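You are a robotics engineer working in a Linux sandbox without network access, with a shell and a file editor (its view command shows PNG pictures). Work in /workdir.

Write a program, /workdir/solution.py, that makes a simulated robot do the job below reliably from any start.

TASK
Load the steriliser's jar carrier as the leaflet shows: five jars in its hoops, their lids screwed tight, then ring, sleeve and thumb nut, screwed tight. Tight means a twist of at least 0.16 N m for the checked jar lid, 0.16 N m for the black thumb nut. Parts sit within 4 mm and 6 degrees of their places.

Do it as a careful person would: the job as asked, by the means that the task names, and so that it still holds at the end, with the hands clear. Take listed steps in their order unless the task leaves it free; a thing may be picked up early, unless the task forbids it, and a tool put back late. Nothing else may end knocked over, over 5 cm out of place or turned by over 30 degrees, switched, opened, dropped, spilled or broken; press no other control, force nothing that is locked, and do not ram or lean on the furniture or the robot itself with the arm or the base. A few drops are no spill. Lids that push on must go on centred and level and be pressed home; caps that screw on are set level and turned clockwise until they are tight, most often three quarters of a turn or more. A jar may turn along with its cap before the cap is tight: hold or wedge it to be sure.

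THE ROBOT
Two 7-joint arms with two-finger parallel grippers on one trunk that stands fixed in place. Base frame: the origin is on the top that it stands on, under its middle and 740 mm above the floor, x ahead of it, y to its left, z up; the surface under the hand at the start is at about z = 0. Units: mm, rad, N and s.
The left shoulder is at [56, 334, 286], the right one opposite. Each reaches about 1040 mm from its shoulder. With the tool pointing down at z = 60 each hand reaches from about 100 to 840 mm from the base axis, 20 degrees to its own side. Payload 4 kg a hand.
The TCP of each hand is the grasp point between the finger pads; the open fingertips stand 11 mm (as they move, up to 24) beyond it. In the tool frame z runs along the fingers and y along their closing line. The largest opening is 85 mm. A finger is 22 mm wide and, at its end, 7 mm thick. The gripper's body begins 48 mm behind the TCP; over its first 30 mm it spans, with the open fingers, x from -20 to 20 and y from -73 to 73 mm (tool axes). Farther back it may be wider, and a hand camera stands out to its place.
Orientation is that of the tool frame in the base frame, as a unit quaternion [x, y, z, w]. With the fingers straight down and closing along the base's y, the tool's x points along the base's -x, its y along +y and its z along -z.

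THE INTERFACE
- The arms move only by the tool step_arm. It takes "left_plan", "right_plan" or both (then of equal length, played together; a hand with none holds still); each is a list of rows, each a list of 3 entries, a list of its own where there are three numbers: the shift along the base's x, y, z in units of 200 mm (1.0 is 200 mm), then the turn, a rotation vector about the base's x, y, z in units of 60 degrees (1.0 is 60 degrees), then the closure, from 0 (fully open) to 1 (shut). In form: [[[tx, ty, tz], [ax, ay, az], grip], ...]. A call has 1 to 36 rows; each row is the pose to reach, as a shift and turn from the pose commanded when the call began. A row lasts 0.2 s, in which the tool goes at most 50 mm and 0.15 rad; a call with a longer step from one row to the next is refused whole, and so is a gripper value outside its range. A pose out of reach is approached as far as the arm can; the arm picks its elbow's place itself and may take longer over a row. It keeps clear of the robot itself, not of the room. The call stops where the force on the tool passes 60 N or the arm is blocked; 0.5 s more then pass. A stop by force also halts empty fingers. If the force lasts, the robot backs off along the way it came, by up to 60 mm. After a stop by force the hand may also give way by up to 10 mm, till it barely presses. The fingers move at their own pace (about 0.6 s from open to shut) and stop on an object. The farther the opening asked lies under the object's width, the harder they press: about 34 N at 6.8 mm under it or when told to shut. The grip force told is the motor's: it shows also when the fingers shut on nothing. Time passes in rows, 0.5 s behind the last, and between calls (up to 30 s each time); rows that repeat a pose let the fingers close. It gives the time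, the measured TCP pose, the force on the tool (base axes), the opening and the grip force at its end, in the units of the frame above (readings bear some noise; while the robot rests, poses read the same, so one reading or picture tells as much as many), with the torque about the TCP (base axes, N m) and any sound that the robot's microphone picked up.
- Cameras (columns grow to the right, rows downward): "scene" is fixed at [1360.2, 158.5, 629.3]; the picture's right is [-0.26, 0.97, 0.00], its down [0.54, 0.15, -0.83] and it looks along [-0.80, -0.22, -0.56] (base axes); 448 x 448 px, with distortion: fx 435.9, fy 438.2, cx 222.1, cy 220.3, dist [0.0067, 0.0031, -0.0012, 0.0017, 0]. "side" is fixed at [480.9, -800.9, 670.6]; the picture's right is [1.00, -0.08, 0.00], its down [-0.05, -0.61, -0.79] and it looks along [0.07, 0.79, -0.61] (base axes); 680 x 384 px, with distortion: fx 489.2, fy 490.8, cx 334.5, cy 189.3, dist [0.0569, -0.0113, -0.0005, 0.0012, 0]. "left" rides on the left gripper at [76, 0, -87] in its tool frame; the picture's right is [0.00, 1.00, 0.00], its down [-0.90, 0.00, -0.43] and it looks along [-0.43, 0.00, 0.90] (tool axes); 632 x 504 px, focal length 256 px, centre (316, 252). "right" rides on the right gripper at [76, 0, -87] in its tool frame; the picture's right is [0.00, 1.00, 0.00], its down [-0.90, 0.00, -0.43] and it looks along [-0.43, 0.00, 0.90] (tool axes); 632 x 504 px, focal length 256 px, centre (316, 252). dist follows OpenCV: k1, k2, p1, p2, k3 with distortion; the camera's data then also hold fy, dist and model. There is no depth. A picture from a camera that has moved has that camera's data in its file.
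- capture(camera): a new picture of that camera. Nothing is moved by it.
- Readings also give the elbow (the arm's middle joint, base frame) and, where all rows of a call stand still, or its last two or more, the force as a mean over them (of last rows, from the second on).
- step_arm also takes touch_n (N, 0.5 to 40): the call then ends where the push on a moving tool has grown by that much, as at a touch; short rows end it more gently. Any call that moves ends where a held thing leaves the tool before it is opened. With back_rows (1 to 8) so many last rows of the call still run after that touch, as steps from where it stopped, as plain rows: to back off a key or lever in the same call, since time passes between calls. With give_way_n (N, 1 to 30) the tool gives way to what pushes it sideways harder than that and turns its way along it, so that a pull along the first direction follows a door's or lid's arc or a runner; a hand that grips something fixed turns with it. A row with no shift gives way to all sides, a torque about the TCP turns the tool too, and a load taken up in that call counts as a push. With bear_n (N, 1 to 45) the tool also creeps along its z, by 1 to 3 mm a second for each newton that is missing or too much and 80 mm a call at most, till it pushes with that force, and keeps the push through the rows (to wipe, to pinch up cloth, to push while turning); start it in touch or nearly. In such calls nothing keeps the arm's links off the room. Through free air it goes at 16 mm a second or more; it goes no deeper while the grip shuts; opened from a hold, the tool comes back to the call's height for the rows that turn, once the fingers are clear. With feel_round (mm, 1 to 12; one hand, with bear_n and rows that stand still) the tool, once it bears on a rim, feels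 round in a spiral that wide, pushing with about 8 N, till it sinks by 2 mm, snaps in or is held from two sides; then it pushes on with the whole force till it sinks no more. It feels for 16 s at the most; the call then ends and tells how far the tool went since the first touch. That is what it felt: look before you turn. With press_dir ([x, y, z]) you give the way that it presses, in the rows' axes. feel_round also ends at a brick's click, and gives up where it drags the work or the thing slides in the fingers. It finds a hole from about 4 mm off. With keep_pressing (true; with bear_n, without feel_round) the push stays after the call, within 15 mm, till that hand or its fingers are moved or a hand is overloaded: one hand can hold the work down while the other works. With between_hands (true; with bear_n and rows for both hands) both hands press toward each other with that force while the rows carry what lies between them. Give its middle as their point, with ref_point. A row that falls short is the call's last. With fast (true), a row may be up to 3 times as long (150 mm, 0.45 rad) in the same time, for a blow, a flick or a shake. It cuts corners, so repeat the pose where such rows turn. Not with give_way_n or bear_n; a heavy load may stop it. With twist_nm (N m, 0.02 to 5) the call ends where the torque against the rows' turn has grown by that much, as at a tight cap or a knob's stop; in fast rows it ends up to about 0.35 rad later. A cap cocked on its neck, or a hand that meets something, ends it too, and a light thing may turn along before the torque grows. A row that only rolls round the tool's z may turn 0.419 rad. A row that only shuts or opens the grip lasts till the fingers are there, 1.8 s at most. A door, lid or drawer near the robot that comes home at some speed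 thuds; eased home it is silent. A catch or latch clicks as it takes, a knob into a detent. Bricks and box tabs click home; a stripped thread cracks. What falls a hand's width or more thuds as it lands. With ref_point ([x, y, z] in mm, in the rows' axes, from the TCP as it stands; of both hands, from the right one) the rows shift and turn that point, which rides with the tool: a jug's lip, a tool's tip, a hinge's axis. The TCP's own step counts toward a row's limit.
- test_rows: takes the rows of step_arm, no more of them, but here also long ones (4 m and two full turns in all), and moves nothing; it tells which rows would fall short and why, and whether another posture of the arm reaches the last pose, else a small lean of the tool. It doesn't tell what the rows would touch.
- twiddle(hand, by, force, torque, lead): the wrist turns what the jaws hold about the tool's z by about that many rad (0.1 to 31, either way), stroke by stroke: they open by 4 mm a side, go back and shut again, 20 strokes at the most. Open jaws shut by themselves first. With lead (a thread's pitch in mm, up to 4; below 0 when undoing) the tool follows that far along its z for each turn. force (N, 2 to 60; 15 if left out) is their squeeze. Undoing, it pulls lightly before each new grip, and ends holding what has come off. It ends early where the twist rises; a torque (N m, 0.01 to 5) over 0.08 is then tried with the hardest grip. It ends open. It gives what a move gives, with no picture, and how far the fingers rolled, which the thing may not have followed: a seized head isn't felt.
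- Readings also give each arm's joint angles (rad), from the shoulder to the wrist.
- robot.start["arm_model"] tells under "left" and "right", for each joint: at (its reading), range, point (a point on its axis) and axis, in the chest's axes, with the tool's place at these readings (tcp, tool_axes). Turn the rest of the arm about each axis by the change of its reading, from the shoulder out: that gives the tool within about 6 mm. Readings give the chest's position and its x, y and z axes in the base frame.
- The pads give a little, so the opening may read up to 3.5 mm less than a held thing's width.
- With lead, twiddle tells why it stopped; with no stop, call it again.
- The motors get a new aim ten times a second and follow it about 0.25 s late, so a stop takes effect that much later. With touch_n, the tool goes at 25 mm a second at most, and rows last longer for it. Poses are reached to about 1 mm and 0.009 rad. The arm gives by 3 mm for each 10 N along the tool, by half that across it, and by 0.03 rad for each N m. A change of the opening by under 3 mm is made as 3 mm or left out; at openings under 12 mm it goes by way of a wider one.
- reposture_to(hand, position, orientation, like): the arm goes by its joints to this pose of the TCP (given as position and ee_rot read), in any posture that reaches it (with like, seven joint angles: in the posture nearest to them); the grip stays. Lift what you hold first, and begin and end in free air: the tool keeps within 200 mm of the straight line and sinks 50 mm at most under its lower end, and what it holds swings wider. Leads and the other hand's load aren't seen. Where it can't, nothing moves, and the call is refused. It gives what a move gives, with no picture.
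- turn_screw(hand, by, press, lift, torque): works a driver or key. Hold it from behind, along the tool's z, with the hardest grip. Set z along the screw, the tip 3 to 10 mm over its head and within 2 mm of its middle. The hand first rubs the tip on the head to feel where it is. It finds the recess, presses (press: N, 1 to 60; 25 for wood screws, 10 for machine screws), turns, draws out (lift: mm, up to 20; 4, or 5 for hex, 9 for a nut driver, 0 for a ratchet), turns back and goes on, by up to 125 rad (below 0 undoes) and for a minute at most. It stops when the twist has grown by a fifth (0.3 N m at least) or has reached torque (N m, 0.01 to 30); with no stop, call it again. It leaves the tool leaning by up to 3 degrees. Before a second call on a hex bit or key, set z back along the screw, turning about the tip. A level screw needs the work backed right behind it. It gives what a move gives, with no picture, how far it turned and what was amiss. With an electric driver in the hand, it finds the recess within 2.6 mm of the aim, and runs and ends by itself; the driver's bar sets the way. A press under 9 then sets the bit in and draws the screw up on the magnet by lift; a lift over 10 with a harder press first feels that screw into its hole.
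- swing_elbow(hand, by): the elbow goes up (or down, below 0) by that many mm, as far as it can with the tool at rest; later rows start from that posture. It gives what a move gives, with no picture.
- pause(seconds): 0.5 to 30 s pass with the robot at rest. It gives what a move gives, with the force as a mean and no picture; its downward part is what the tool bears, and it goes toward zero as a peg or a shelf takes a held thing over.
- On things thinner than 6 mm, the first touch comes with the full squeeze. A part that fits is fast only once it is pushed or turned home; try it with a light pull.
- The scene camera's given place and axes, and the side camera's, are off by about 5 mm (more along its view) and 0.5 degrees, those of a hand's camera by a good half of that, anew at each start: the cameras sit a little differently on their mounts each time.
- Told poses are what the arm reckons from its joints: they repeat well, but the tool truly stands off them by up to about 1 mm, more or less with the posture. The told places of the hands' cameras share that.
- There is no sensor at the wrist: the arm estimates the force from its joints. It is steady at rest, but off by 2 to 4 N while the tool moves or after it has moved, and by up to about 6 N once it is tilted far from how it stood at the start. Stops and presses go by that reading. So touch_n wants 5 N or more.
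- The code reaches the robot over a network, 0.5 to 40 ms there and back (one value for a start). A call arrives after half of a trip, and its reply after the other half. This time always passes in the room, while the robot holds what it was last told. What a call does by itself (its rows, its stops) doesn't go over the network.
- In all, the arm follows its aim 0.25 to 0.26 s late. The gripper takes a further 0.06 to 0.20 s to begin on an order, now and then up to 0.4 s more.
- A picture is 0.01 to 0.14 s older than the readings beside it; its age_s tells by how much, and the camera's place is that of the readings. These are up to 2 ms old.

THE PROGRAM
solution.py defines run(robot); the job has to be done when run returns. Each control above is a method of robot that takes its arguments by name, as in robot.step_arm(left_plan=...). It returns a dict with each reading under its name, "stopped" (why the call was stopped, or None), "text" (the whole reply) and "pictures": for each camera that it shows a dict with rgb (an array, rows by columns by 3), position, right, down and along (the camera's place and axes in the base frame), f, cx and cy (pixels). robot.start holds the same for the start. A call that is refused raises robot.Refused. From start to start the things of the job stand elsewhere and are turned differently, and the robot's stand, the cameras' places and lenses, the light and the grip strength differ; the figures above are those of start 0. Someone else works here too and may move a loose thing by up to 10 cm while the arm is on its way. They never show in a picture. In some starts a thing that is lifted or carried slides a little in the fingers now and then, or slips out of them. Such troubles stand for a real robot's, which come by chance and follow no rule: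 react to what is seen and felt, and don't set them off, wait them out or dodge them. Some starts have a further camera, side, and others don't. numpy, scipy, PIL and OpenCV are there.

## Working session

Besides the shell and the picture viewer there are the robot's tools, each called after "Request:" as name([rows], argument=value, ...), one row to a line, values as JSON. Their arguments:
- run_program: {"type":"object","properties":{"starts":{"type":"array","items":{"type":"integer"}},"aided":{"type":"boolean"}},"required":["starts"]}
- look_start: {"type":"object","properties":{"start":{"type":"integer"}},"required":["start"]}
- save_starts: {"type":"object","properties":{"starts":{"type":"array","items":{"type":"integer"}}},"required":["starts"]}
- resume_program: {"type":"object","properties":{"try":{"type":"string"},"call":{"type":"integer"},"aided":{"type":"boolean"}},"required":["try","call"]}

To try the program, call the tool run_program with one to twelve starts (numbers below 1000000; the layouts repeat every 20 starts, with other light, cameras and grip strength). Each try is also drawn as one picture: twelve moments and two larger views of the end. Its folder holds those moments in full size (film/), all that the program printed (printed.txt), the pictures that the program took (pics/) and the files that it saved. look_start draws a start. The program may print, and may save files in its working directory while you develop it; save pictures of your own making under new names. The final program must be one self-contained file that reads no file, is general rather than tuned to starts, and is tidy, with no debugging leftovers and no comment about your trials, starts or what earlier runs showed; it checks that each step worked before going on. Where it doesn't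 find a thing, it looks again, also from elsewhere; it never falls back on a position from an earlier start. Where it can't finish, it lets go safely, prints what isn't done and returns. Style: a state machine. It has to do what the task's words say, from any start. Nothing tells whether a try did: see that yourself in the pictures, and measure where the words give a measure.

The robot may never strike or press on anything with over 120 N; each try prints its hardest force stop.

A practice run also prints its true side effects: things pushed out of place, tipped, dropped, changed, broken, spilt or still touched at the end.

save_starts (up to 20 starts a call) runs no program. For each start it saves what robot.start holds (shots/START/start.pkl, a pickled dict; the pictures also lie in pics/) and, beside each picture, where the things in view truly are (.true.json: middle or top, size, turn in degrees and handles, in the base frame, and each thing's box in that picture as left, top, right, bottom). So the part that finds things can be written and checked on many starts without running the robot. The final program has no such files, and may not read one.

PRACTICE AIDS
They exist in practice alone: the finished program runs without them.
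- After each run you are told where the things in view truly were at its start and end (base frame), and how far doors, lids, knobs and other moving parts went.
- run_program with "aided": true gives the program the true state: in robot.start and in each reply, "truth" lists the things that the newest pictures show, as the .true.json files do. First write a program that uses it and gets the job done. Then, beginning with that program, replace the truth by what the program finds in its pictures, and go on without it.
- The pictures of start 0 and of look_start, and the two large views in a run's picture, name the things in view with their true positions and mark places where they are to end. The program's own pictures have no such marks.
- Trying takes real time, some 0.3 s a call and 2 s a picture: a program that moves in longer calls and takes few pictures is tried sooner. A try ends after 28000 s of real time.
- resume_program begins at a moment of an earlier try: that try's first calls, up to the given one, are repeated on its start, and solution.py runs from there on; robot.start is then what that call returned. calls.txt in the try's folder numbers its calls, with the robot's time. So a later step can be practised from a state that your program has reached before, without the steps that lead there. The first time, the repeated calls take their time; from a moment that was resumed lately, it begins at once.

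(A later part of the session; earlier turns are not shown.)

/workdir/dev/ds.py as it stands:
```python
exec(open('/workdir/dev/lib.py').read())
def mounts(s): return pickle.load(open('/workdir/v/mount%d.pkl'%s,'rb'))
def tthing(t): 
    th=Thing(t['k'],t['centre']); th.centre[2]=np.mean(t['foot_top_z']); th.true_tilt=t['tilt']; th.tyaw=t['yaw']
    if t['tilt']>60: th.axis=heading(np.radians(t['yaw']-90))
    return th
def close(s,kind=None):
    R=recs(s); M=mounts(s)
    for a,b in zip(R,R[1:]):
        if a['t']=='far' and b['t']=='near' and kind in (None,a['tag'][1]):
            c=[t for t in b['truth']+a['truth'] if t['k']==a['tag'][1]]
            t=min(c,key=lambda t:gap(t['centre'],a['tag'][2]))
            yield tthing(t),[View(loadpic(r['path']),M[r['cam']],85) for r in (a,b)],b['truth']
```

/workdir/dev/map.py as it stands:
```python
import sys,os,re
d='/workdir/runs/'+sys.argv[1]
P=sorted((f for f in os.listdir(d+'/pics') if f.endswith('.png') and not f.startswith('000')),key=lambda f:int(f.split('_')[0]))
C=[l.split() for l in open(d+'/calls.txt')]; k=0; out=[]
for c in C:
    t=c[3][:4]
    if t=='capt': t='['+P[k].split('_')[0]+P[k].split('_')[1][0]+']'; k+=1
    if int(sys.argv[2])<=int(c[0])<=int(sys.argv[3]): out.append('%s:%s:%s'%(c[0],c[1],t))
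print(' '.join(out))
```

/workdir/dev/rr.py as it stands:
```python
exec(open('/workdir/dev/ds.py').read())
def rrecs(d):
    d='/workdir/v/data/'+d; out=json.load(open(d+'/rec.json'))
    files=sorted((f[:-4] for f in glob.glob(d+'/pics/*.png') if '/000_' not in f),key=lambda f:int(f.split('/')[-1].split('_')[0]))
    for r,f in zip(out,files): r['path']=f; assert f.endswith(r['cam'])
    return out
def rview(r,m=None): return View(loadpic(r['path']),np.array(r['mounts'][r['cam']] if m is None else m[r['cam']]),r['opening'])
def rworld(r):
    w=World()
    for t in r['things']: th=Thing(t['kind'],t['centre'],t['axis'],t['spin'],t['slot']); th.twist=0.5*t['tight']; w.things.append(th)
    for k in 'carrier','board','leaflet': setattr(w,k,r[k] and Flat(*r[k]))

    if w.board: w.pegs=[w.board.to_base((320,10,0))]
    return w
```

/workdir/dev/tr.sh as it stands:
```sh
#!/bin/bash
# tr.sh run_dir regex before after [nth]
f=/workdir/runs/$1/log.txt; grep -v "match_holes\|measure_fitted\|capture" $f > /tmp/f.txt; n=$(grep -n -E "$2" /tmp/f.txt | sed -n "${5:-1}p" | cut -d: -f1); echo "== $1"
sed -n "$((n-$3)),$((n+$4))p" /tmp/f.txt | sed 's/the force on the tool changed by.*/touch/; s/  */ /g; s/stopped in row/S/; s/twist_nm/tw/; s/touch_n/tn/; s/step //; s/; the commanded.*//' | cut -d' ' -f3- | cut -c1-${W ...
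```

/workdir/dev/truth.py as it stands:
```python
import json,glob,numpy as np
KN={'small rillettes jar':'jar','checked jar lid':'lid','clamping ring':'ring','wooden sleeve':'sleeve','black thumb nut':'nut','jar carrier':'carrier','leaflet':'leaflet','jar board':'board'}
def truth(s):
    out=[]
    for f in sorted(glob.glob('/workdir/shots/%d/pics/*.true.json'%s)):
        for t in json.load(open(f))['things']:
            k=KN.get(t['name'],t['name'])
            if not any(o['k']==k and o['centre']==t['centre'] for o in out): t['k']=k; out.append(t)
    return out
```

```bash
cd /workdir; cat dev/sheet.py; python3 dev/map.py 035_start204 184 196; W=200 dev/tr.sh 035_start204 "TROUBLE fetch" 8 6 1; ls runs/035_start204 | head -20
```

```text
import sys
from PIL import Image,ImageDraw
d=sys.argv[1]; names=sys.argv[2:]; ims=[]
for n in names:
    n,_,c=n.partition(':')
    im=Image.open('/workdir/runs/%s/pics/%s_%s.png'%(d,n[:-1].zfill(3),'left' if n[-1]=='l' else 'right')).convert('RGB')
    if c: x,y,w=map(int,c.split(',')); im=im.crop((x-w//2,y-int(w*.4),x+w//2,y+int(w*.4)))
    im=im.resize((500,400),Image.LANCZOS); ImageDraw.Draw(im).text((4,4),n,fill=(255,255,0)); ims.append(im)
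k=min(3,len(ims)); S=Image.new('RGB',(500*k,400*((len(ims)+k-1)//k)))
for i,im in enumerate(ims): S.paste(im,(i%k*500,i//k*400))
S.save('/workdir/v/t.png')
184:374.6:[213r] 185:378.7:step 186:378.7:[215r] 187:380.2:step 188:382.4:repo 189:382.4:[219r] 190:383.3:step 191:383.3:[221r] 192:389.3:repo 193:389.3:[223r] 194:397.2:repo 195:397.2:[225r] 196:400.3:repo
== 035_start204
#298 repo r t604 [383.1 -73.5 215.0] yaw 180 tilt 0.3 Fz -1.1 Tz -0.09 w 32.6 0.1 
#300 r t606 [383.0 10.2 215.6] yaw 180 tilt 0.3 Fz -0.1 Tz -0.15 w 32.6 0.1 
STATE choose 
STATE fetch right lid at (285.8, -95.7, 17.2), tilted 0 deg -> lid at (415.2, -95.5, 85.5), tilted 0 deg slot 4 lean 0
#302 r t609 [382.9 10.2 215.4] yaw 180 tilt 0.3 Fz -0.2 Tz -0.16 w 66.2 0.0 tw=2 
#303 repo r t612 [317.0 -127.6 215.0] yaw -135 tilt 0.3 Fz -0.2 Tz -0.03 w 66.2 0.0 
#304 repo r t614 [317.5 -127.7 144.6] yaw -135 tilt 0.0 Fz 1.9 Tz -0.03 w 66.2 0.1 
search_parts no lid
TROUBLE fetch the lid is no longer where it was 
STATE recover 
STATE survey 
#306 repo r t616 [308.2 -175.3 240.3] yaw -160 tilt 0.2 Fz -0.4 Tz -0.17 w 66.2 0.1 
#308 r t617 [279.0 -96.7 239.5] yaw -160 tilt 0.1 Fz -0.1 Tz -0.08 w 66.2 0.0 
#310 repo r t619 [456.5 -312.8 320.4] yaw -173 tilt 8.0 Fz 1.3 Tz -0.04 w 66.2 0.1 
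#312 repo r t627 [538.9 -290.4 319.8] yaw 45 tilt 10.1 Fz 0.6 Tz -0.23 w 66.2 0.1 
calls.txt
film
film.png
log.txt
pics
printed.txt
rec.json
solution.py
state_101.pkl
state_121.pkl
state_141.pkl
state_153.pkl
state_173.pkl
state_209.pkl
state_215.pkl
state_242.pkl
state_278.pkl
state_295.pkl
state_301.pkl
state_326.pkl
```

```bash
cd /workdir; python3 dev/map.py 035_start204 302 310; ls runs/035_start204/pics | sed -n 1,400p | grep png | tr '\n' ' ' | cut -c1-1500
```

```text
302:612.5:repo 303:614.0:repo 304:614.0:[342r] 305:615.9:repo 306:615.9:[344r] 307:617.0:step 308:617.0:[346r] 309:619.4:repo 310:619.4:[348r]
000_left.png 000_right.png 000_scene.png 000_side.png 007_right.png 010_right.png 012_right.png 017_left.png 020_left.png 024_left.png 027_left.png 030_left.png 033_left.png 035_left.png 037_left.png 040_left.png 043_left.png 045_left.png 049_right.png 052_right.png 054_right.png 056_right.png 059_right.png 061_right.png 066_left.png 068_left.png 071_left.png 075_right.png 077_right.png 081_right.png 084_right.png 088_right.png 090_right.png 098_right.png 100_right.png 104_right.png 107_right.png 111_right.png 113_right.png 121_right.png 123_right.png 126_right.png 128_right.png 133_right.png 135_right.png 142_right.png 145_right.png 148_right.png 150_right.png 154_right.png 157_right.png 164_right.png 166_right.png 170_right.png 172_right.png 182_right.png 185_right.png 189_right.png 191_right.png 198_right.png 200_right.png 207_right.png 209_right.png 213_right.png 215_right.png 219_right.png 221_right.png 223_right.png 225_right.png 227_right.png 231_left.png 233_left.png 236_left.png 238_left.png 240_left.png 245_right.png 247_right.png 253_right.png 255_right.png 259_right.png 261_right.png 267_right.png 273_right.png 275_right.png 311_right.png 313_right.png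 315_right.png 317_right.png 319_right.png 323_left.png 325_left.png 327_left.png 329_left.png 331_left.png 336_right.png 338_right.png 342_right.png 344_right.png 346_right.png 348_right.png 350_right.png 352_right.png 356_left.png 358_left.png 360_left.png 362_left.png 364_left.png 369_right.png 371_right.png 374_r
```

```bash
cd /workdir; python3 dev/sheet.py 035_start204 213r 215r 219r 221r 342r 344r
```

```text
(no output)
```

View /workdir/v/t.png

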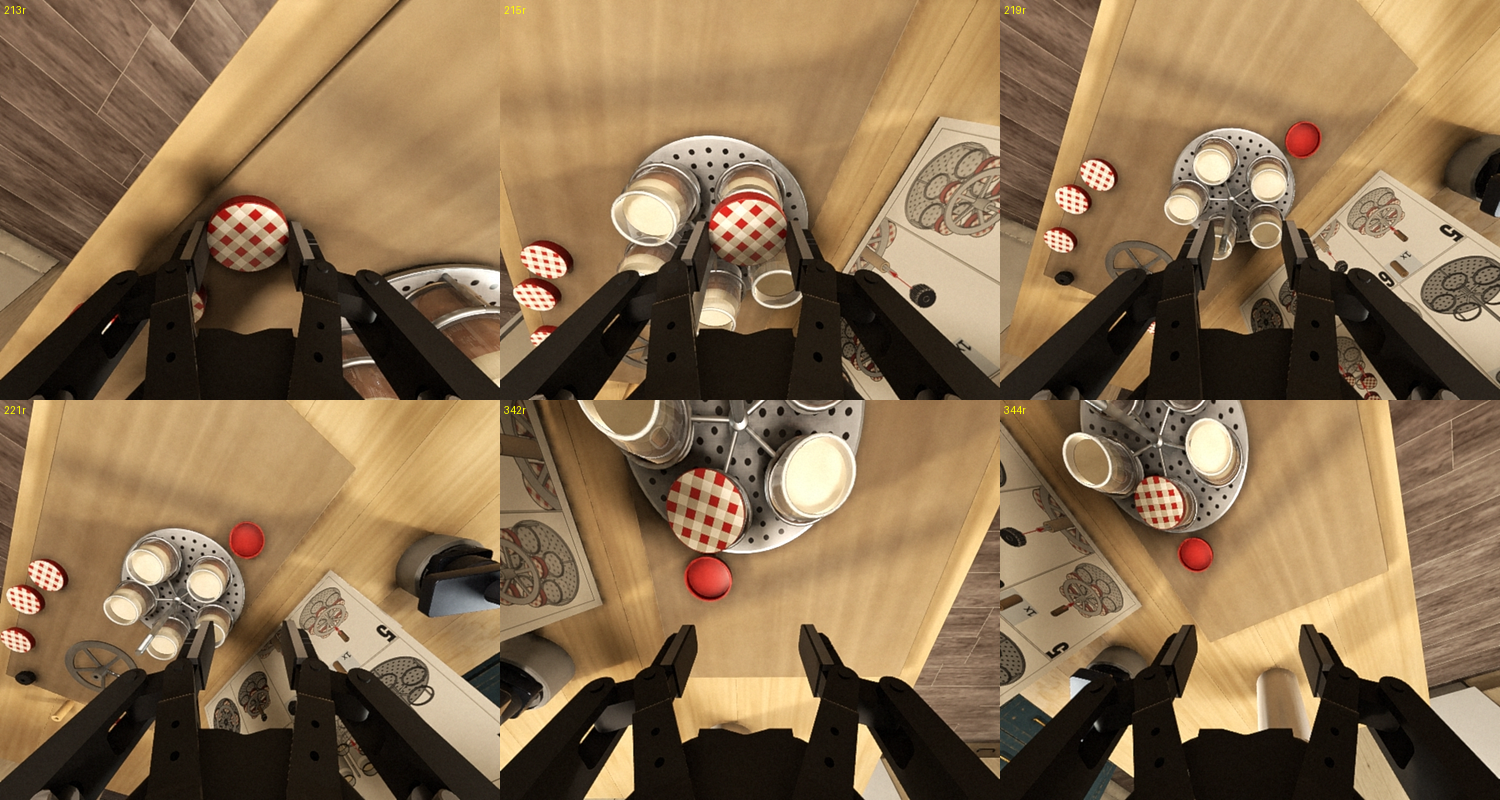

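```bash
cd /workdir; W=190 dev/tr.sh 035_start204 "TROUBLE insert" 18 10 2; W=190 dev/tr.sh 034_start204 "TROUBLE insert" 14 8 1; grep -c . runs/034_start204/log.txt; cat runs/034_start204/printed.txt
```

```text
== 035_start204
search_parts lid at (752.5, 9.8, 17.2), tilted 0 deg v0.00 | lid at (679.4, 307.5, 5.2), tilted 0 deg v0.00 
search_parts nut at (794.6, 97.1, 20.5), tilted 0 deg v0.00 
search_parts sleeve at (778.8, 207.2, 20.0), tilted 0 deg v0.00 
STATE choose 
STATE fetch left lid at (679.4, 307.5, 5.2), tilted 0 deg -> lid at (364.1, 18.1, 85.5), tilted 0 deg slot 2 lean 0
#408 l t808 [360.7 -14.4 214.9] yaw -140 tilt 0.2 Fz 0.9 Tz -0.06 w 66.2 0.0 tw=2 
#409 repo l t811 [702.4 268.5 215.4] yaw -150 tilt 0.0 Fz -0.5 Tz 0.02 w 66.2 0.0 
#410 repo l t813 [702.3 268.4 131.9] yaw -150 tilt 0.1 Fz 0.0 Tz 0.11 w 66.2 0.0 
search_parts lid at (679.9, 308.0, 5.2), tilted 0 deg v0.00 err[-0.1 -0.0 -0.2] tilt0
#412 l t815 [679.6 307.4 77.5] yaw -150 tilt 0.1 Fz -1.0 Tz 0.09 w 66.2 0.0 
search_parts lid at (680.0, 307.9, 5.2), tilted 0 deg v0.00 err[-0.0 -0.1 -0.2] tilt0
#414 l t816 [680.4 307.9 48.8] yaw -150 tilt 0.0 Fz -0.8 Tz -0.02 w 66.2 0.1 
#415 l t818 [680.2 308.4 23.2] yaw -150 tilt 0.0 Fz 1.4 Tz -0.07 w 66.2 0.0 tn=10 
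#416 l t820 [680.4 308.4 23.3] yaw -150 tilt 0.0 Fz 4.1 Tz -0.05 w 52.5 24.2 tw=2 
STATE carry 
#418 l t825 [364.7 17.5 122.5] yaw 150 tilt 0.2 Fz -0.4 Tz 0.1 w 51.4 24.0 
STATE insert 
measure_held lid at (364.1, 17.8, 104.5), tilted 0 deg v0.06 d[0.0 0.0 0.0] err[-5.9 3.8 -13.5] tilt118
TROUBLE insert the lid is not seen in the fingers 
STATE recover 
#420 l t830 [680.3 308.2 54.6] yaw 150 tilt 0.2 Fz 0.5 Tz 0.11 w 51.4 23.8 
STATE set_down 
#421 l t832 [680.5 309.1 29.6] yaw 150 tilt 0.2 Fz 1.2 Tz 0.14 w 51.4 23.1 tn=6 S 8 (left hand): touch
#422 l t834 [681.1 308.0 30.3] yaw 150 tilt 0.2 Fz 1.4 Tz 0.04 w 62.9 0.2 tw=2 
#423 l t834 [679.7 308.0 79.5] yaw 150 tilt 0.2 Fz -0.3 Tz 0.0 w 62.9 0.1 tw=2 
STATE survey 
#424 repo l t837 [703.6 350.5 239.7] yaw 120 tilt 0.2 Fz 0.9 Tz 0.02 w 62.9 0.0 
#426 l t838 [630.5 308.4 240.1] yaw 120 tilt 0.2 Fz -0.2 Tz 0.16 w 62.9 0.1 
#428 repo l t842 [437.0 246.2 320.5] yaw 177 tilt 7.9 Fz -1.2 Tz -0.11 w 62.9 0.0 
== 034_start204
survey: the carrier is no longer where it was
insert: the lid is not seen in the fingers
Not done: 1 lid not fitted, 1 ring not fitted, 1 sleeve not fitted, 1 nut not fitted, lid not tight, lid not tight, lid not tight, lid not tightgrep: /workdir/runs/034_start204/log.txt: No such file or directory
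sed: invalid option -- '1'
Usage: sed [OPTION]... {script-only-if-no-other-script} [input-file]...

  -n, --quiet, --silent
                 suppress automatic printing of pattern space
      --debug
                 annotate program execution
  -e script, --expression=script
                 add the script to the commands to be executed
  -f script-file, --file=script-file
                 add the contents of script-file to the commands to be executed
  --follow-symlinks
                 follow symlinks when processing in place
  -i[SUFFIX], --in-place[=SUFFIX]
                 edit files in place (makes backup if SUFFIX supplied)
  -l N, --line-length=N
                 specify the desired line-wrap length for the 'l' command
  --posix
                 disable all GNU extensions.
  -E, -r, --regexp-extended
                 use extended regular expressions in the script
                 (for portability use POSIX -E).
  -s, --separate
                 consider files as separate rather than as a single,
                 continuous long stream.
      --sandbox
                 operate in sandbox mode (disable e/r/w commands).
  -u, --unbuffered
                 load minimal amounts of data from the input files and flush
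                 the output buffers more often
  -z, --null-data
                 separate lines by NUL characters
      --help     display this help and exit
      --version  output version information and exit

If no -e, --expression, -f, or --file option is given, then the first
non-option argument is taken as the sed script to interpret.  All
remaining arguments are names of input files; if no input files are
specified, then the standard input is read.

GNU sed home page: <https://www.gnu.org/software/sed/>.
General help using GNU software: <https://www.gnu.org/gethelp/>.
grep: runs/034_start204/log.txt: No such file or directory
```

```bash
cd /workdir; python3 dev/map.py 035_start204 410 428; python3 dev/map.py 034_start204 338 352; grep -n "" runs/035_start204/calls.txt | sed -n 416,420p | cut -c1-400; ls runs/035_start204/film | head -20
```

```text
410:812.9:[453l] 411:814.8:step 412:814.8:[455l] 413:815.9:step 414:818.2:step 415:820.0:step 416:820.0:[459l] 417:825.0:step 418:825.0:[461l] 419:830.2:step 420:832.2:step 421:833.5:step 422:834.5:step 423:837.2:repo 424:837.2:[468l] 425:838.3:step 426:838.3:[470l] 427:842.0:repo 428:842.0:[472l]
338:591.1:step 339:592.8:step 340:592.8:[379l] 341:597.2:step 342:597.2:[381l] 343:602.2:step 344:604.3:step 345:605.8:step 346:606.8:step 347:609.0:repo 348:609.0:[387l] 349:610.0:step 350:610.0:[389l] 351:615.3:repo 352:615.3:[391l]
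416:416 820.0 s capture
417:417 825.0 s step_arm
418:418 825.0 s capture
419:419 830.2 s step_arm
420:420 832.2 s step_arm
00_0s.png
01_41s.png
02_91s.png
03_126s.png
04_183s.png
05_278s.png
06_343s.png
07_485s.png
08_605s.png
09_750s.png
10_1036s.png
11_1146s.png
```

```bash
cd /workdir; python3 dev/sheet.py 035_start204 455l 459l:316,280,300 461l:316,280,300 468l; cp v/t.png v/t1.png; python3 dev/sheet.py 034_start204 379l:316,280,300 381l:316,280,300 387l; python3 -c "
from PIL import Image
a=Image.open('/workdir/v/t1.png'); b=Image.open('/workdir/v/t.png'); S=Image.new('RGB',(1500,1200)); S.paste(a,(0,0)); S.paste(b,(0,800)); S.save('/workdir/v/t.png')"
```

```text
(no output)
```

View /workdir/v/t.png

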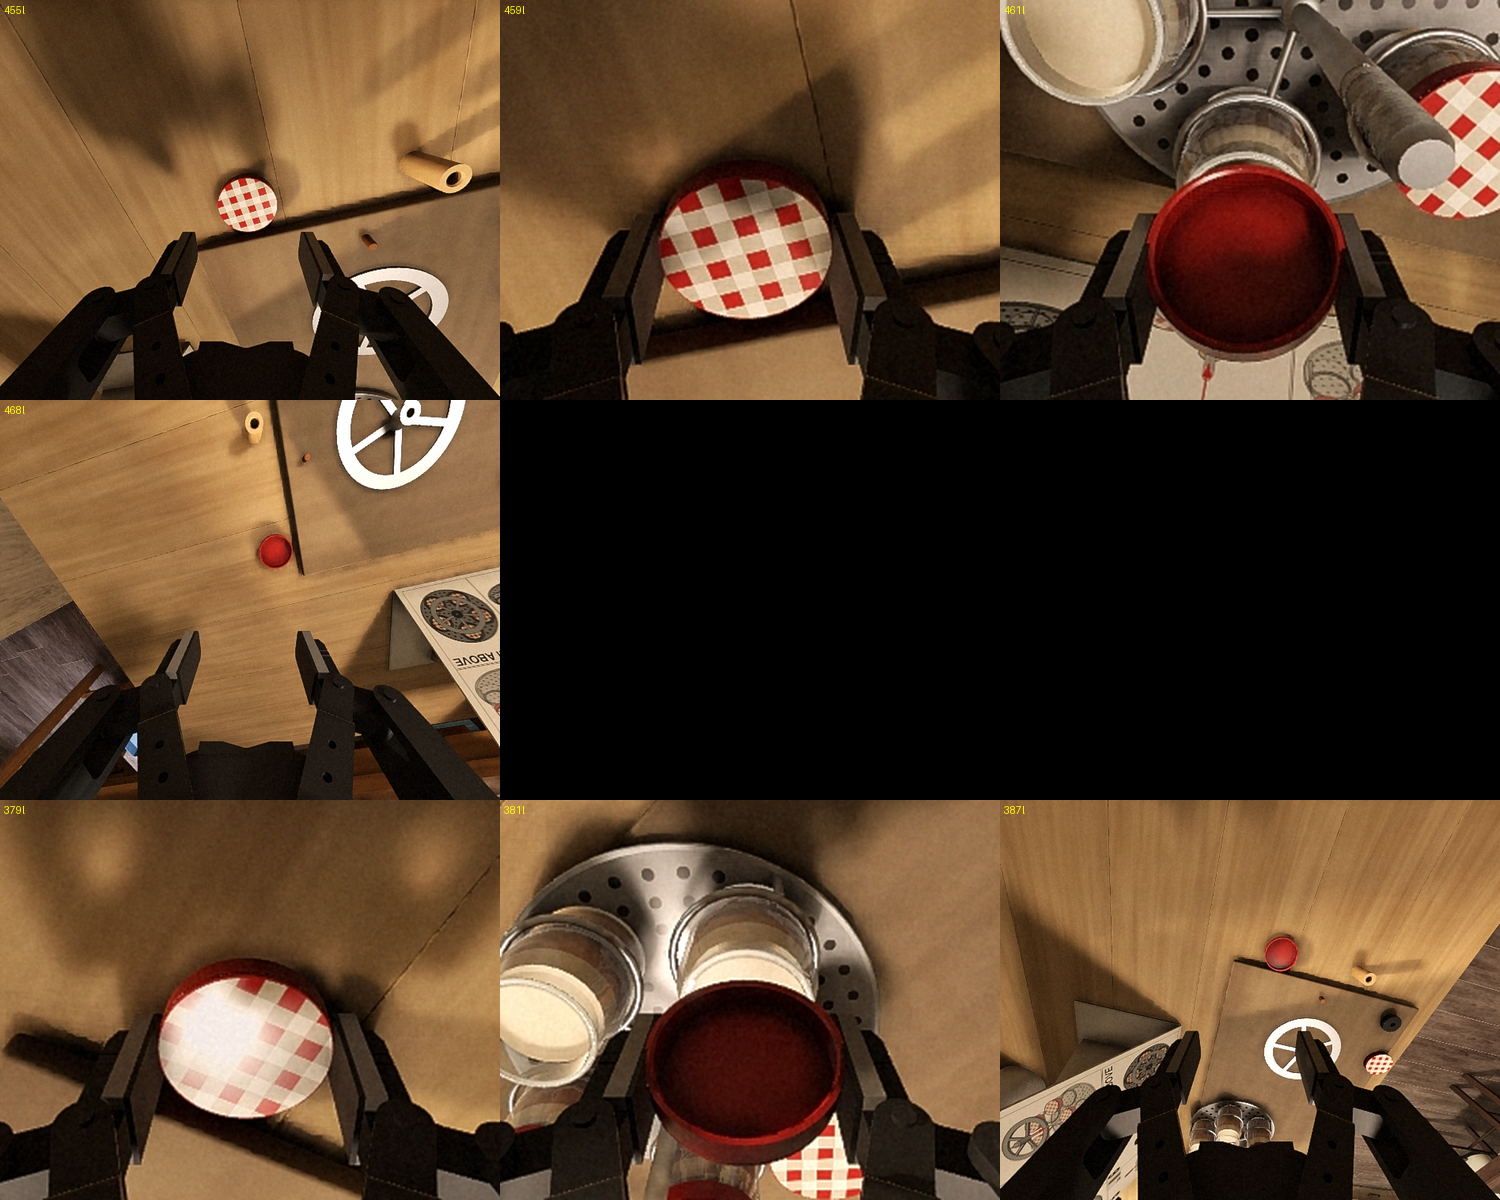

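```bash
cd /workdir; cat dev/mock.py | head -80; cat dev/ed.py; cat > dev/drops.py <<'E'
import sys,re,glob
for d in sorted(glob.glob('runs/0[23]*_start*/log.txt')):
    if int(d[5:8])<24: continue
    kind=None
    for l in open(d):
        m=re.search(r'STATE fetch \w+ (\w+)',l)
        if m: kind=m.group(1)
        m=re.search(r'STATE (\w+)',l)
        if m: st=m.group(1)
        if 'left the tool' in l and '#' in l:
            z=re.search(r'\[(\S+) (\S+) (\S+)\]',l).group(3); print(d[5:-8],kind,st,z,end=' | ')
        if 'TROUBLE insert' in l: print(d[5:-8],kind,'*'+l.split('the '+kind)[-1].strip()[:14],end=' | ')
E
python3 dev/drops.py | sed 's/_start/_/g' | fold -w 220
```

```text
exec(open('/workdir/dev/q1.py').read().replace("__name__=='__main__'","False"))
class Mock:
    class Refused(Exception): pass
    def __init__(s,n):
        s.start=pickle.load(open('/workdir/shots/%d/start.pkl'%n,'rb')); s.w,_=make(n); s.t=0; s.n=0; s.warn=[]
    def rep(s,H,q,w=None,f=None,stopped=None,**k):
        p,R,_,_=H.chain.forward(q); d=H.side+'_'; s.n+=1
        r={d+'position':p[0],d+'ee_rot':Rotation.from_matrix(R[0]).as_quat(),d+'joint angles':np.array(q),'stopped':stopped}
        if w is not None: r[d+'gripper_width']=w; r[d+'gripper_force']=f
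        r.update({d+a:b for a,b in k.items()}); return r
    def reposture_to(s,hand,position,orientation,like):
        H=s.job.rig.hands[hand=='right']; s.t+=1+3*np.abs(H.joints-like).max(); return s.rep(H,np.array(like))
    def pause(s,seconds): return {'stopped':None}
    def twiddle(s,hand,**k): H=s.job.rig.hands[hand=='right']; return s.rep(H,H.joints,47,0,'rose to the torque asked for')
    def step_arm(s,left_plan=None,right_plan=None,**k):
        H=s.job.rig.hands[left_plan is None]; rows=left_plan or right_plan; p0,R0=H.aim; q=H.joints; last=(p0,R0); st=None
        for sh,tu,g in rows:
            pose=(p0+200*np.array(sh),rot(np.array(tu)*np.pi/3)@R0); d=rotvec(pose[1]@last[1].T)
            assert norm(pose[0]-last[0])<=50 and (norm(d)<=0.15 or norm(d)<=.419 and norm(np.cross(d,R0[:,2]))<0.005),(pose,last); last=pose
            q1,ok=H.chain.refine(q,*pose,15)
            if ok[0] and H.chain.slack(q1)[0]>0: q=q1[0]
            else: s.warn.append('REACH %s'%s.now); break
        s.t+=0.5+0.2*len(rows); w=85*(1-g); f=0
        if k.get('touch_n')==6: q=H.chain.refine(q,last[0]+UP*{'insert':9,'set_down':18}.get(s.now,6),last[1])[0][0]; st='force changed'
        for t in s.job.world.things:
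            tip=last[0]+last[1][:,2]*16
            if w<t.grip_width and norm(np.cross(tip-t.centre,t.axis))<15 and abs((tip-t.centre)@t.axis)<t.height/2+3 and abs(w+8-t.grip_width)<3.5: w=t.grip_width; f=34
        if H.load is not None and w<H.load.grip_width: w=H.load.grip_width; f=34
        return s.rep(H,q,w,f,st,wrist_force=[0,0,0],torque=[0,0,0.5*(f>0 and H is s.job.hand)])
def _parts(world,views):
    if not world.things: world.things=M.w.things
def _furn(world,views): world.board,world.leaflet,world.pegs=M.w.board,M.w.leaflet,M.w.pegs
def _loc(world,views): world.carrier=M.w.carrier
find_parts,find_furniture,locate_carrier=_parts,_furn,_loc
track_carrier=read_carrier=lambda *a:None
carrier_shows=lambda *a:True
measure_fitted=lambda w,t,v:(t,1)
calibrate=lambda v,c:c
search_parts=lambda w,k,v,c,o,around,r:[Thing(k,M.job.thing.centre,M.job.thing.axis,M.job.thing.spin)]
measure_held=lambda t,v,R:(t,1)
plain_in=lambda *a:True
spokes_turn=lambda r,s:r.spin
Hand.look=lambda self:types.SimpleNamespace(mount=self.mount,clear=None)
for _n in 'survey inspect choose fetch carry set_down insert screw_lid back_off hold_jar shift_carrier tighten_lid turn_ring screw_nut recover leave'.split():
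    def _w(name,f):
        def g(self): M.now=name; M.seq.append(name[:2]+self.hand.side[0].upper()); return f(self)
        g.__name__=name; setattr(Job,name,g)
    _w(_n,getattr(Job,_n))
import collections,io,contextlib
if __name__=='__main__':
  for s in map(int,sys.argv[1:]):
    t0=time.time(); M=Mock(s%20); M.seq=[]; M.job=Job(M); out=io.StringIO()
    with contextlib.redirect_stdout(out): M.job.run()
    msgs=collections.Counter(l for l in out.getvalue().split('\n') if l and 'is loaded' not in l)
    print(s%20,'sim %.0f cpu %.0f tr %d'%(M.t,time.time()-t0,M.job.transfers),M.warn[:3] or '',dict(msgs) or '',flush=True)
def sub(path, old, new, count=1):
    s=open(path).read()
    assert s.count(old)>=1, (path, old)
    assert count!=1 or s.count(old)==1, (path, old, s.count(old))
    open(path,'w').write(s.replace(old,new))
def cut(path, first, last, new):
    """replace from the start of `first` up to (not including) `last` (None: end of file)"""
    s=open(path).read(); assert s.count(first)==1,(first,s.count(first)); i=s.index(first)
    j=len(s) if last is None else s.index(last,i+1)
    open(path,'w').write(s[:i]+new+s[j:])
A,B,C,D,E,F=('/workdir/src/%s.py'%n for n in('a_geom','b_world','c_view','d_find','e_plan','f_job'))
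024_2 lid tighten_lid 118.9 | 024_2 lid tighten_lid 119.2 | 024_2 lid tighten_lid 119.5 | 024_2 lid tighten_lid 119.4 | 024_2 lid tighten_lid 118.9 | 024_2 lid tighten_lid 119.1 | 024_2 lid tighten_lid 118.7 | 024_2 lid 
tighten_lid 118.7 | 024_2 lid tighten_lid 119.0 | 024_2 lid tighten_lid 116.9 | 024_2 lid tighten_lid 116.7 | 024_2 lid tighten_lid 117.2 | 024_2 lid tighten_lid 119.1 | 024_2 lid tighten_lid 118.6 | 024_2 lid tighten_li
d 119.1 | 024_2 lid tighten_lid 119.6 | 024_2 lid tighten_lid 118.8 | 024_2 lid tighten_lid 119.0 | 024_2 lid tighten_lid 118.8 | 024_2 lid tighten_lid 119.3 | 024_2 lid tighten_lid 118.6 | 024_2 lid tighten_lid 116.9 | 
024_2 lid tighten_lid 116.3 | 024_2 lid tighten_lid 117.4 | 024_2 lid tighten_lid 116.8 | 024_2 lid tighten_lid 116.7 | 024_2 lid tighten_lid 116.5 | 024_2 lid tighten_lid 116.7 | 024_2 lid tighten_lid 117.3 | 024_2 lid 
tighten_lid 112.3 | 024_2 lid tighten_lid 112.2 | 024_2 lid tighten_lid 119.3 | 024_2 lid tighten_lid 119.6 | 024_2 lid tighten_lid 119.6 | 024_2 lid tighten_lid 118.7 | 024_2 lid tighten_lid 119.2 | 024_2 lid tighten_li
d 118.7 | 024_2 lid tighten_lid 119.0 | 024_2 lid tighten_lid 119.2 | 024_2 lid tighten_lid 118.7 | 024_2 lid tighten_lid 118.8 | 024_2 lid tighten_lid 118.5 | 024_2 lid tighten_lid 118.6 | 024_2 lid tighten_lid 118.0 | 
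024_2 lid tighten_lid 118.1 | 024_2 lid tighten_lid 118.0 | 024_2 lid tighten_lid 118.5 | 024_2 lid tighten_lid 118.1 | 024_2 lid tighten_lid 111.8 | 024_2 lid tighten_lid 111.5 | 024_2 lid tighten_lid 115.9 | 024_2 lid 
tighten_lid 116.6 | 024_2 lid tighten_lid 116.4 | 024_2 lid tighten_lid 115.9 | 024_2 lid tighten_lid 116.3 | 024_2 lid tighten_lid 111.8 | 024_2 lid tighten_lid 115.9 | 024_2 lid tighten_lid 116.0 | 024_2 lid tighten_li
d 115.8 | 024_2 lid tighten_lid 115.4 | 024_2 lid tighten_lid 115.5 | 024_2 lid tighten_lid 116.0 | 024_2 lid tighten_lid 116.0 | 024_2 lid tighten_lid 115.8 | 024_4 lid tighten_lid 119.1 | 024_4 lid tighten_lid 119.8 | 
024_4 lid tighten_lid 119.2 | 024_4 lid tighten_lid 119.3 | 024_4 lid tighten_lid 119.3 | 024_4 lid tighten_lid 119.2 | 024_4 lid tighten_lid 119.3 | 024_4 lid tighten_lid 118.7 | 024_4 lid tighten_lid 119.0 | 024_4 lid 
tighten_lid 118.4 | 024_5 lid tighten_lid 119.1 | 024_5 lid tighten_lid 118.8 | 024_5 lid tighten_lid 118.3 | 024_5 lid tighten_lid 118.6 | 024_5 lid tighten_lid 118.9 | 024_5 lid tighten_lid 118.9 | 024_5 lid tighten_li
d 119.4 | 024_5 lid tighten_lid 118.7 | 024_5 lid tighten_lid 118.8 | 024_5 lid tighten_lid 119.1 | 024_5 lid tighten_lid 111.2 | 024_5 lid tighten_lid 118.9 | 024_5 lid tighten_lid 118.6 | 024_5 lid tighten_lid 118.9 | 
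024_5 lid tighten_lid 119.5 | 024_5 lid tighten_lid 118.4 | 025_2 lid screw_lid 119.0 | 025_2 lid screw_lid 118.8 | 025_2 lid screw_lid 118.6 | 025_2 lid screw_lid 119.1 | 025_2 lid screw_lid 118.3 | 025_2 lid screw_lid 
119.5 | 025_2 lid screw_lid 112.2 | 025_2 lid screw_lid 119.0 | 025_2 lid screw_lid 118.2 | 025_2 lid screw_lid 119.3 | 025_2 lid screw_lid 118.8 | 025_2 lid screw_lid 116.8 | 025_2 lid screw_lid 110.5 | 025_2 lid screw_
lid 119.1 | 025_2 lid screw_lid 119.5 | 025_2 lid screw_lid 118.9 | 025_2 lid screw_lid 116.3 | 025_2 lid screw_lid 118.7 | 025_2 lid screw_lid 119.6 | 025_2 lid screw_lid 118.6 | 025_2 lid screw_lid 118.5 | 025_2 lid sc
rew_lid 118.6 | 025_2 lid screw_lid 118.7 | 025_2 lid screw_lid 112.4 | 025_2 lid screw_lid 112.5 | 025_4 lid screw_lid 118.9 | 025_4 lid screw_lid 119.2 | 025_4 lid screw_lid 119.7 | 025_4 lid screw_lid 118.6 | 025_4 li
d screw_lid 118.8 | 025_4 lid screw_lid 118.8 | 025_4 lid screw_lid 119.7 | 025_4 lid screw_lid 118.5 | 025_4 lid screw_lid 118.7 | 025_4 lid screw_lid 120.1 | 025_4 lid screw_lid 119.0 | 025_4 lid screw_lid 118.8 | 025_
4 lid screw_lid 119.3 | 025_4 lid screw_lid 118.8 | 025_4 lid screw_lid 118.7 | 025_4 lid screw_lid 119.0 | 025_4 lid screw_lid 118.7 | 025_4 lid screw_lid 119.1 | 025_4 lid screw_lid 119.4 | 025_4 lid screw_lid 118.8 | 
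025_4 lid screw_lid 119.4 | 025_4 lid screw_lid 116.5 | 025_4 lid screw_lid 118.8 | 025_4 lid screw_lid 118.5 | 025_4 lid screw_lid 119.0 | 025_4 lid screw_lid 119.2 | 025_4 lid screw_lid 118.4 | 026_41 jar carry 115.7 |
 026_46 jar carry 115.0 | 026_49 jar carry 116.4 | 027_60 lid carry 44.4 | 027_60 sleeve *does not go do | 027_61 lid *does not go do | 027_61 sleeve *finds nothing  | 027_69 ring carry 64.0 | 027_73 jar *241 TROUBLE in 
| 027_73 jar *does not go do | 028_63 lid *1107 TROUBLE i | 028_64 lid *727 TROUBLE in | 028_64 ring carry 115.6 | 028_67 sleeve carry 62.3 | 029_80 jar carry 115.2 | 029_81 lid *does not go do | 029_90 lid *does not go 
do | 030_102 jar *does not go do | 030_103 nut carry 48.5 | 030_107 jar carry 77.2 | 030_107 sleeve *does not go do | 030_111 jar carry 118.4 | 033_119 lid *has shifted in | 033_120 nut *has shifted in | 033_128 ring car
ry 131.6 | 035_200 lid *has shifted in | 035_200 ring carry 117.0 | 035_201 lid *has shifted in | 035_201 lid *has shifted in | 035_202 nut *has shifted in | 035_204 lid *has shifted in | 035_204 lid recover 138.1 | 035_
204 lid *is not seen in | 
```

```bash
cd /workdir; python3 dev/map.py 034_start200 208 240; cat runs/034_start200/printed.txt | cut -c1-200
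```

```text
208:349.5:[240r] 209:350.6:step 210:352.2:step 211:354.3:step 212:355.0:repo 213:355.1:[245r] 214:356.4:step 215:357.4:step 216:358.6:repo 217:359.6:repo 218:359.6:[251r] 219:360.5:step 220:360.6:[253r] 221:361.9:step 222:364.2:repo 223:365.6:repo 224:366.8:step 225:372.5:step 226:373.2:step 227:375.5:step 228:377.5:step 229:378.2:step 230:379.7:step 231:381.2:step 232:382.5:step 233:383.4:step 234:385.2:repo 235:385.2:[269r] 236:386.9:step 237:386.9:[271r] 238:393.6:repo 239:393.6:[273r] 240:402.2:repo
screw_lid: the right fingers did not close on the lid
Not done: 1 lid not fitted, 1 ring not fitted, 1 sleeve not fitted, 1 nut not fitted, lid not tight, lid not tight, lid not tight, lid not tight
```

```bash
cd /workdir; ls runs/034_start200/pics | grep png | awk -F_ '$1>228 && $1<275' | tr '\n' ' '; python3 dev/sheet.py 034_start200 238r:316,280,300 240r:316,280,300 245r:316,280,300 251r 253r 269r
```

```text
232_right.png 234_right.png 238_right.png 240_right.png 245_right.png 251_right.png 253_right.png 269_right.png 271_right.png 273_right.png 
```

View /workdir/v/t.png

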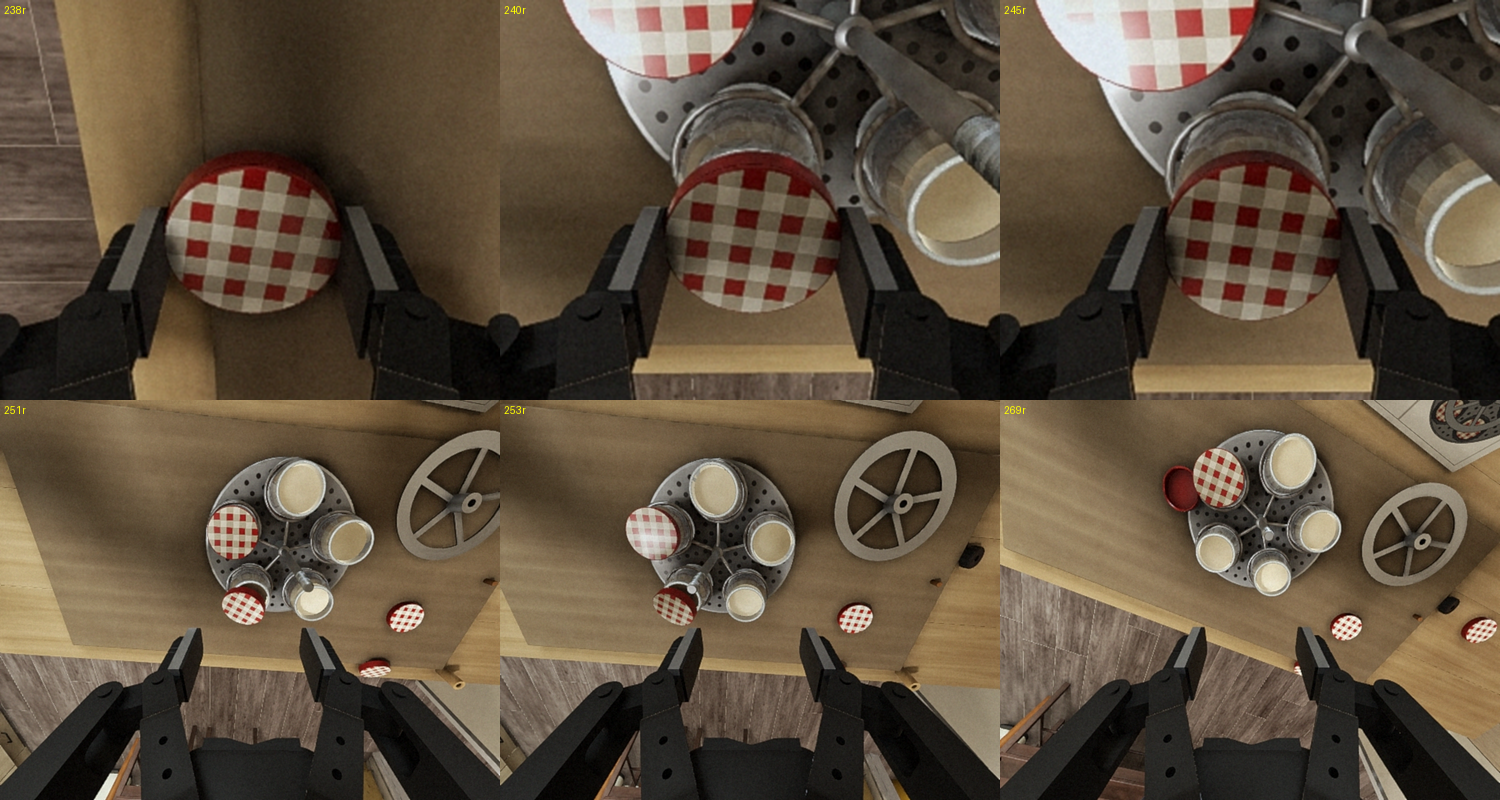

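```bash
cd /workdir; ls dev; cat dev/q1.py | head -50; cat dev/reg.py | head -70; grep -l "along_edges" dev/*.py
```

```text
b1.py
b2.py
b3.py
b4.py
c1.py
c2.py
c3.py
c4.py
c5.py
c6.py
c7.py
common.py
crop.py
crop2.py
data.py
drops.py
ds.py
e1.py
e2.py
e3.py
ed.py
f1.py
final.sh
force_shift.py
h1.py
h2.py
h3.py
h4.py
h5.py
h6.py
h7.py
h8.py
h9.py
hd.py
hd2.py
hd3.py
hd4.py
hd5.py
held.py
ins.py
ins2.py
k0.py
lean.py
lf.py
lib.py
lidev.py
log.py
m1.py
m2.py
map.py
mk.sh
mock.py
mock2.py
mont.py
moved.py
off.py
p1.py
p2.py
p3.py
par.sh
pl.py
q1.py
q2.py
q3.py
reg.py
reg2.py
rel.py
ringspin.py
rr.py
sheet.py
sl.sh
slip.py
t1.py
t2.py
tl.py
tm.py
tr.sh
truth.py
tw.py
undef.py
v1.py
v2.py
v3.py
x10.py
x11.py
x12.py
x13.py
x2.py
x3.py
x4.py
x5.py
x6.py
x7.py
x8.py
x9.py
xa.py
xlib.py
y1.py
exec(open('/workdir/dev/ds.py').read())
from truth import truth
import types
def setq(H,q,w=None):
    p,R,_,_=H.chain.forward(q); r=dict(H.rig.reading); r[H.side+'_position']=p[0]; r[H.side+'_ee_rot']=Rotation.from_matrix(R[0]).as_quat(); r[H.side+'_joint angles']=np.array(q)
    if w is not None: r[H.side+'_gripper_width']=w
    H.rig.reading=r; H.aim=H.pose
def make(s):
    w=World(); T=truth(s)
    for t in T:
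        f=Flat(*t['centre'][:2],np.radians(t['yaw']))
        if t['k']=='leaflet': w.leaflet=f
        if t['k']=='board': w.board=f; w.pegs=[f.to_base((320,10,0))]
        if t['k']=='carrier': f.yaw+=np.pi/2; w.carrier=f
    for t in T:
        if t['k'] in SIZES:
            th=tthing(t); th.spin=np.radians(t['yaw']+90)
            if t['tilt']>60:
                if th.axis@w.board.centre>th.axis@th.centre: th.axis=-th.axis
                th.centre[2]=th.radius
            elif t['tilt']>3: c,a=astride(w,th.kind,th.centre[None]); th.centre,th.axis=c[0],a[0]
            else: th.centre[2]=(12 if t['foot_top_z'][0]>6 else 0)+th.height/2
            w.things.append(th)
    rig=Rig(types.SimpleNamespace(start=pickle.load(open('/workdir/shots/%d/start.pkl'%s,'rb'))),w)
    for H in rig.hands: setq(H,H.parked)
    return w,rig
if __name__=='__main__':
  for s in map(int,sys.argv[1:]):
    s%=20; w,rig=make(s); P=Planner(rig); line='%d:'%s; T0=time.time()
    for kind in COUNTS:
        while w.free_slots(kind):
            t0=time.time(); tr=P.plan(w.of(kind,False),rig.hands)
            if tr is None: line+=' NOPLAN %s'%w.of(kind,False); break
            H=tr.hand; c=Carry(w,tr.thing,tr.goal,tr.goal.fitted); held=tr.thing.held_from(tr.pose); ok=None
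            q=H.chain.refine(tr.posture,*tr.pose,20)[0]
            for mr in (17,70,240):
                ok=next(((p,e) for p,e in c.options(H,tr.pose,held,mr,12) if len(H.follow(q,[tr.pose]+p[1::2]+e)[0])),None)
                if ok: break
            lean=np.degrees(angle_between(tr.pose[1][:,2],-tr.thing.axis))
            line+=' %s%s%s'%(kind[0],H.side[0].upper(),'' if tr.goal.fitted else '(%s%.0f)'%('stand' if tr.goal.tilt<.1 else 'lay',lean))+('' if mr==17 else '^%d'%mr)+('' if ok else '!!')+('[%.0fs]'%(time.time()-t0) if time.time()-t0>8 else '')
            tr.thing.adopt(tr.goal); tr.thing.slot=tr.goal.slot
        if w.free_slots(kind): break
    print(line,'%.0fs'%(time.time()-T0),flush=True)
# regression of the finder on recorded runs: close looks (fetch) and surveys
exec(open('/workdir/dev/rr.py').read())
import collections,time
np.set_printoptions(precision=1,suppress=True,linewidth=200)
RUNS=sorted(os.path.basename(d) for d in glob.glob('/workdir/v/data/0*') if sys.argv[2] in d)
def near(T,th):
    c=[t for t in T if t['k']==th.kind]
    if not c: return None,None
    t=min(c,key=lambda t:gap(t['centre'],th.centre)); return t,th.centre-vec(*t['centre'][:2],np.mean(t['foot_top_z']))
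pl=[];n=0
for d in RUNS[int(sys.argv[1])::2]:
    R=rrecs(d)
    for i,r in enumerate(R[:-1]):
        if r['state']=='fetch' and R[i+1]['state']=='fetch' and R[i+1]['n']==r['n']+2:
            w=rworld(r); vs=[rview(r),rview(R[i+1])]; tip=vs[1].camera()[0]+np.array(R[i+1]['R'])@(vec(0,0,75)-LENS)
            th=min((t for t in w.things if not t.fitted),key=lambda t:norm(t.centre-tip)); oth=[t for t in w.things if t is not th]
            f=search_parts(w,th.kind,vs,1,oth,th.centre,14); n+=1
            if not f: print(d,i,'not found',th); continue
            f=f[0]; t,e=near(R[i+1]['truth'],f); p=fit(f,[(vs[1],in_sight(vs[1],f,oth))],freedom(AXES*0.5),FINE,4,40)[1]; pl.append(p)
            if t and (norm(e)>2.5 or abs(min(np.degrees(f.tilt),180-np.degrees(f.tilt))-min(t['tilt'],180-t['tilt']))>5 or p<0.5): print(d,i,f,'err',e,t['tilt'],'v%.2f plain %.2f'%(f.value,p))
print(n,np.sort(pl)[:8]*100)
dev/b2.py
dev/e1.py
dev/e2.py
dev/v3.py
```

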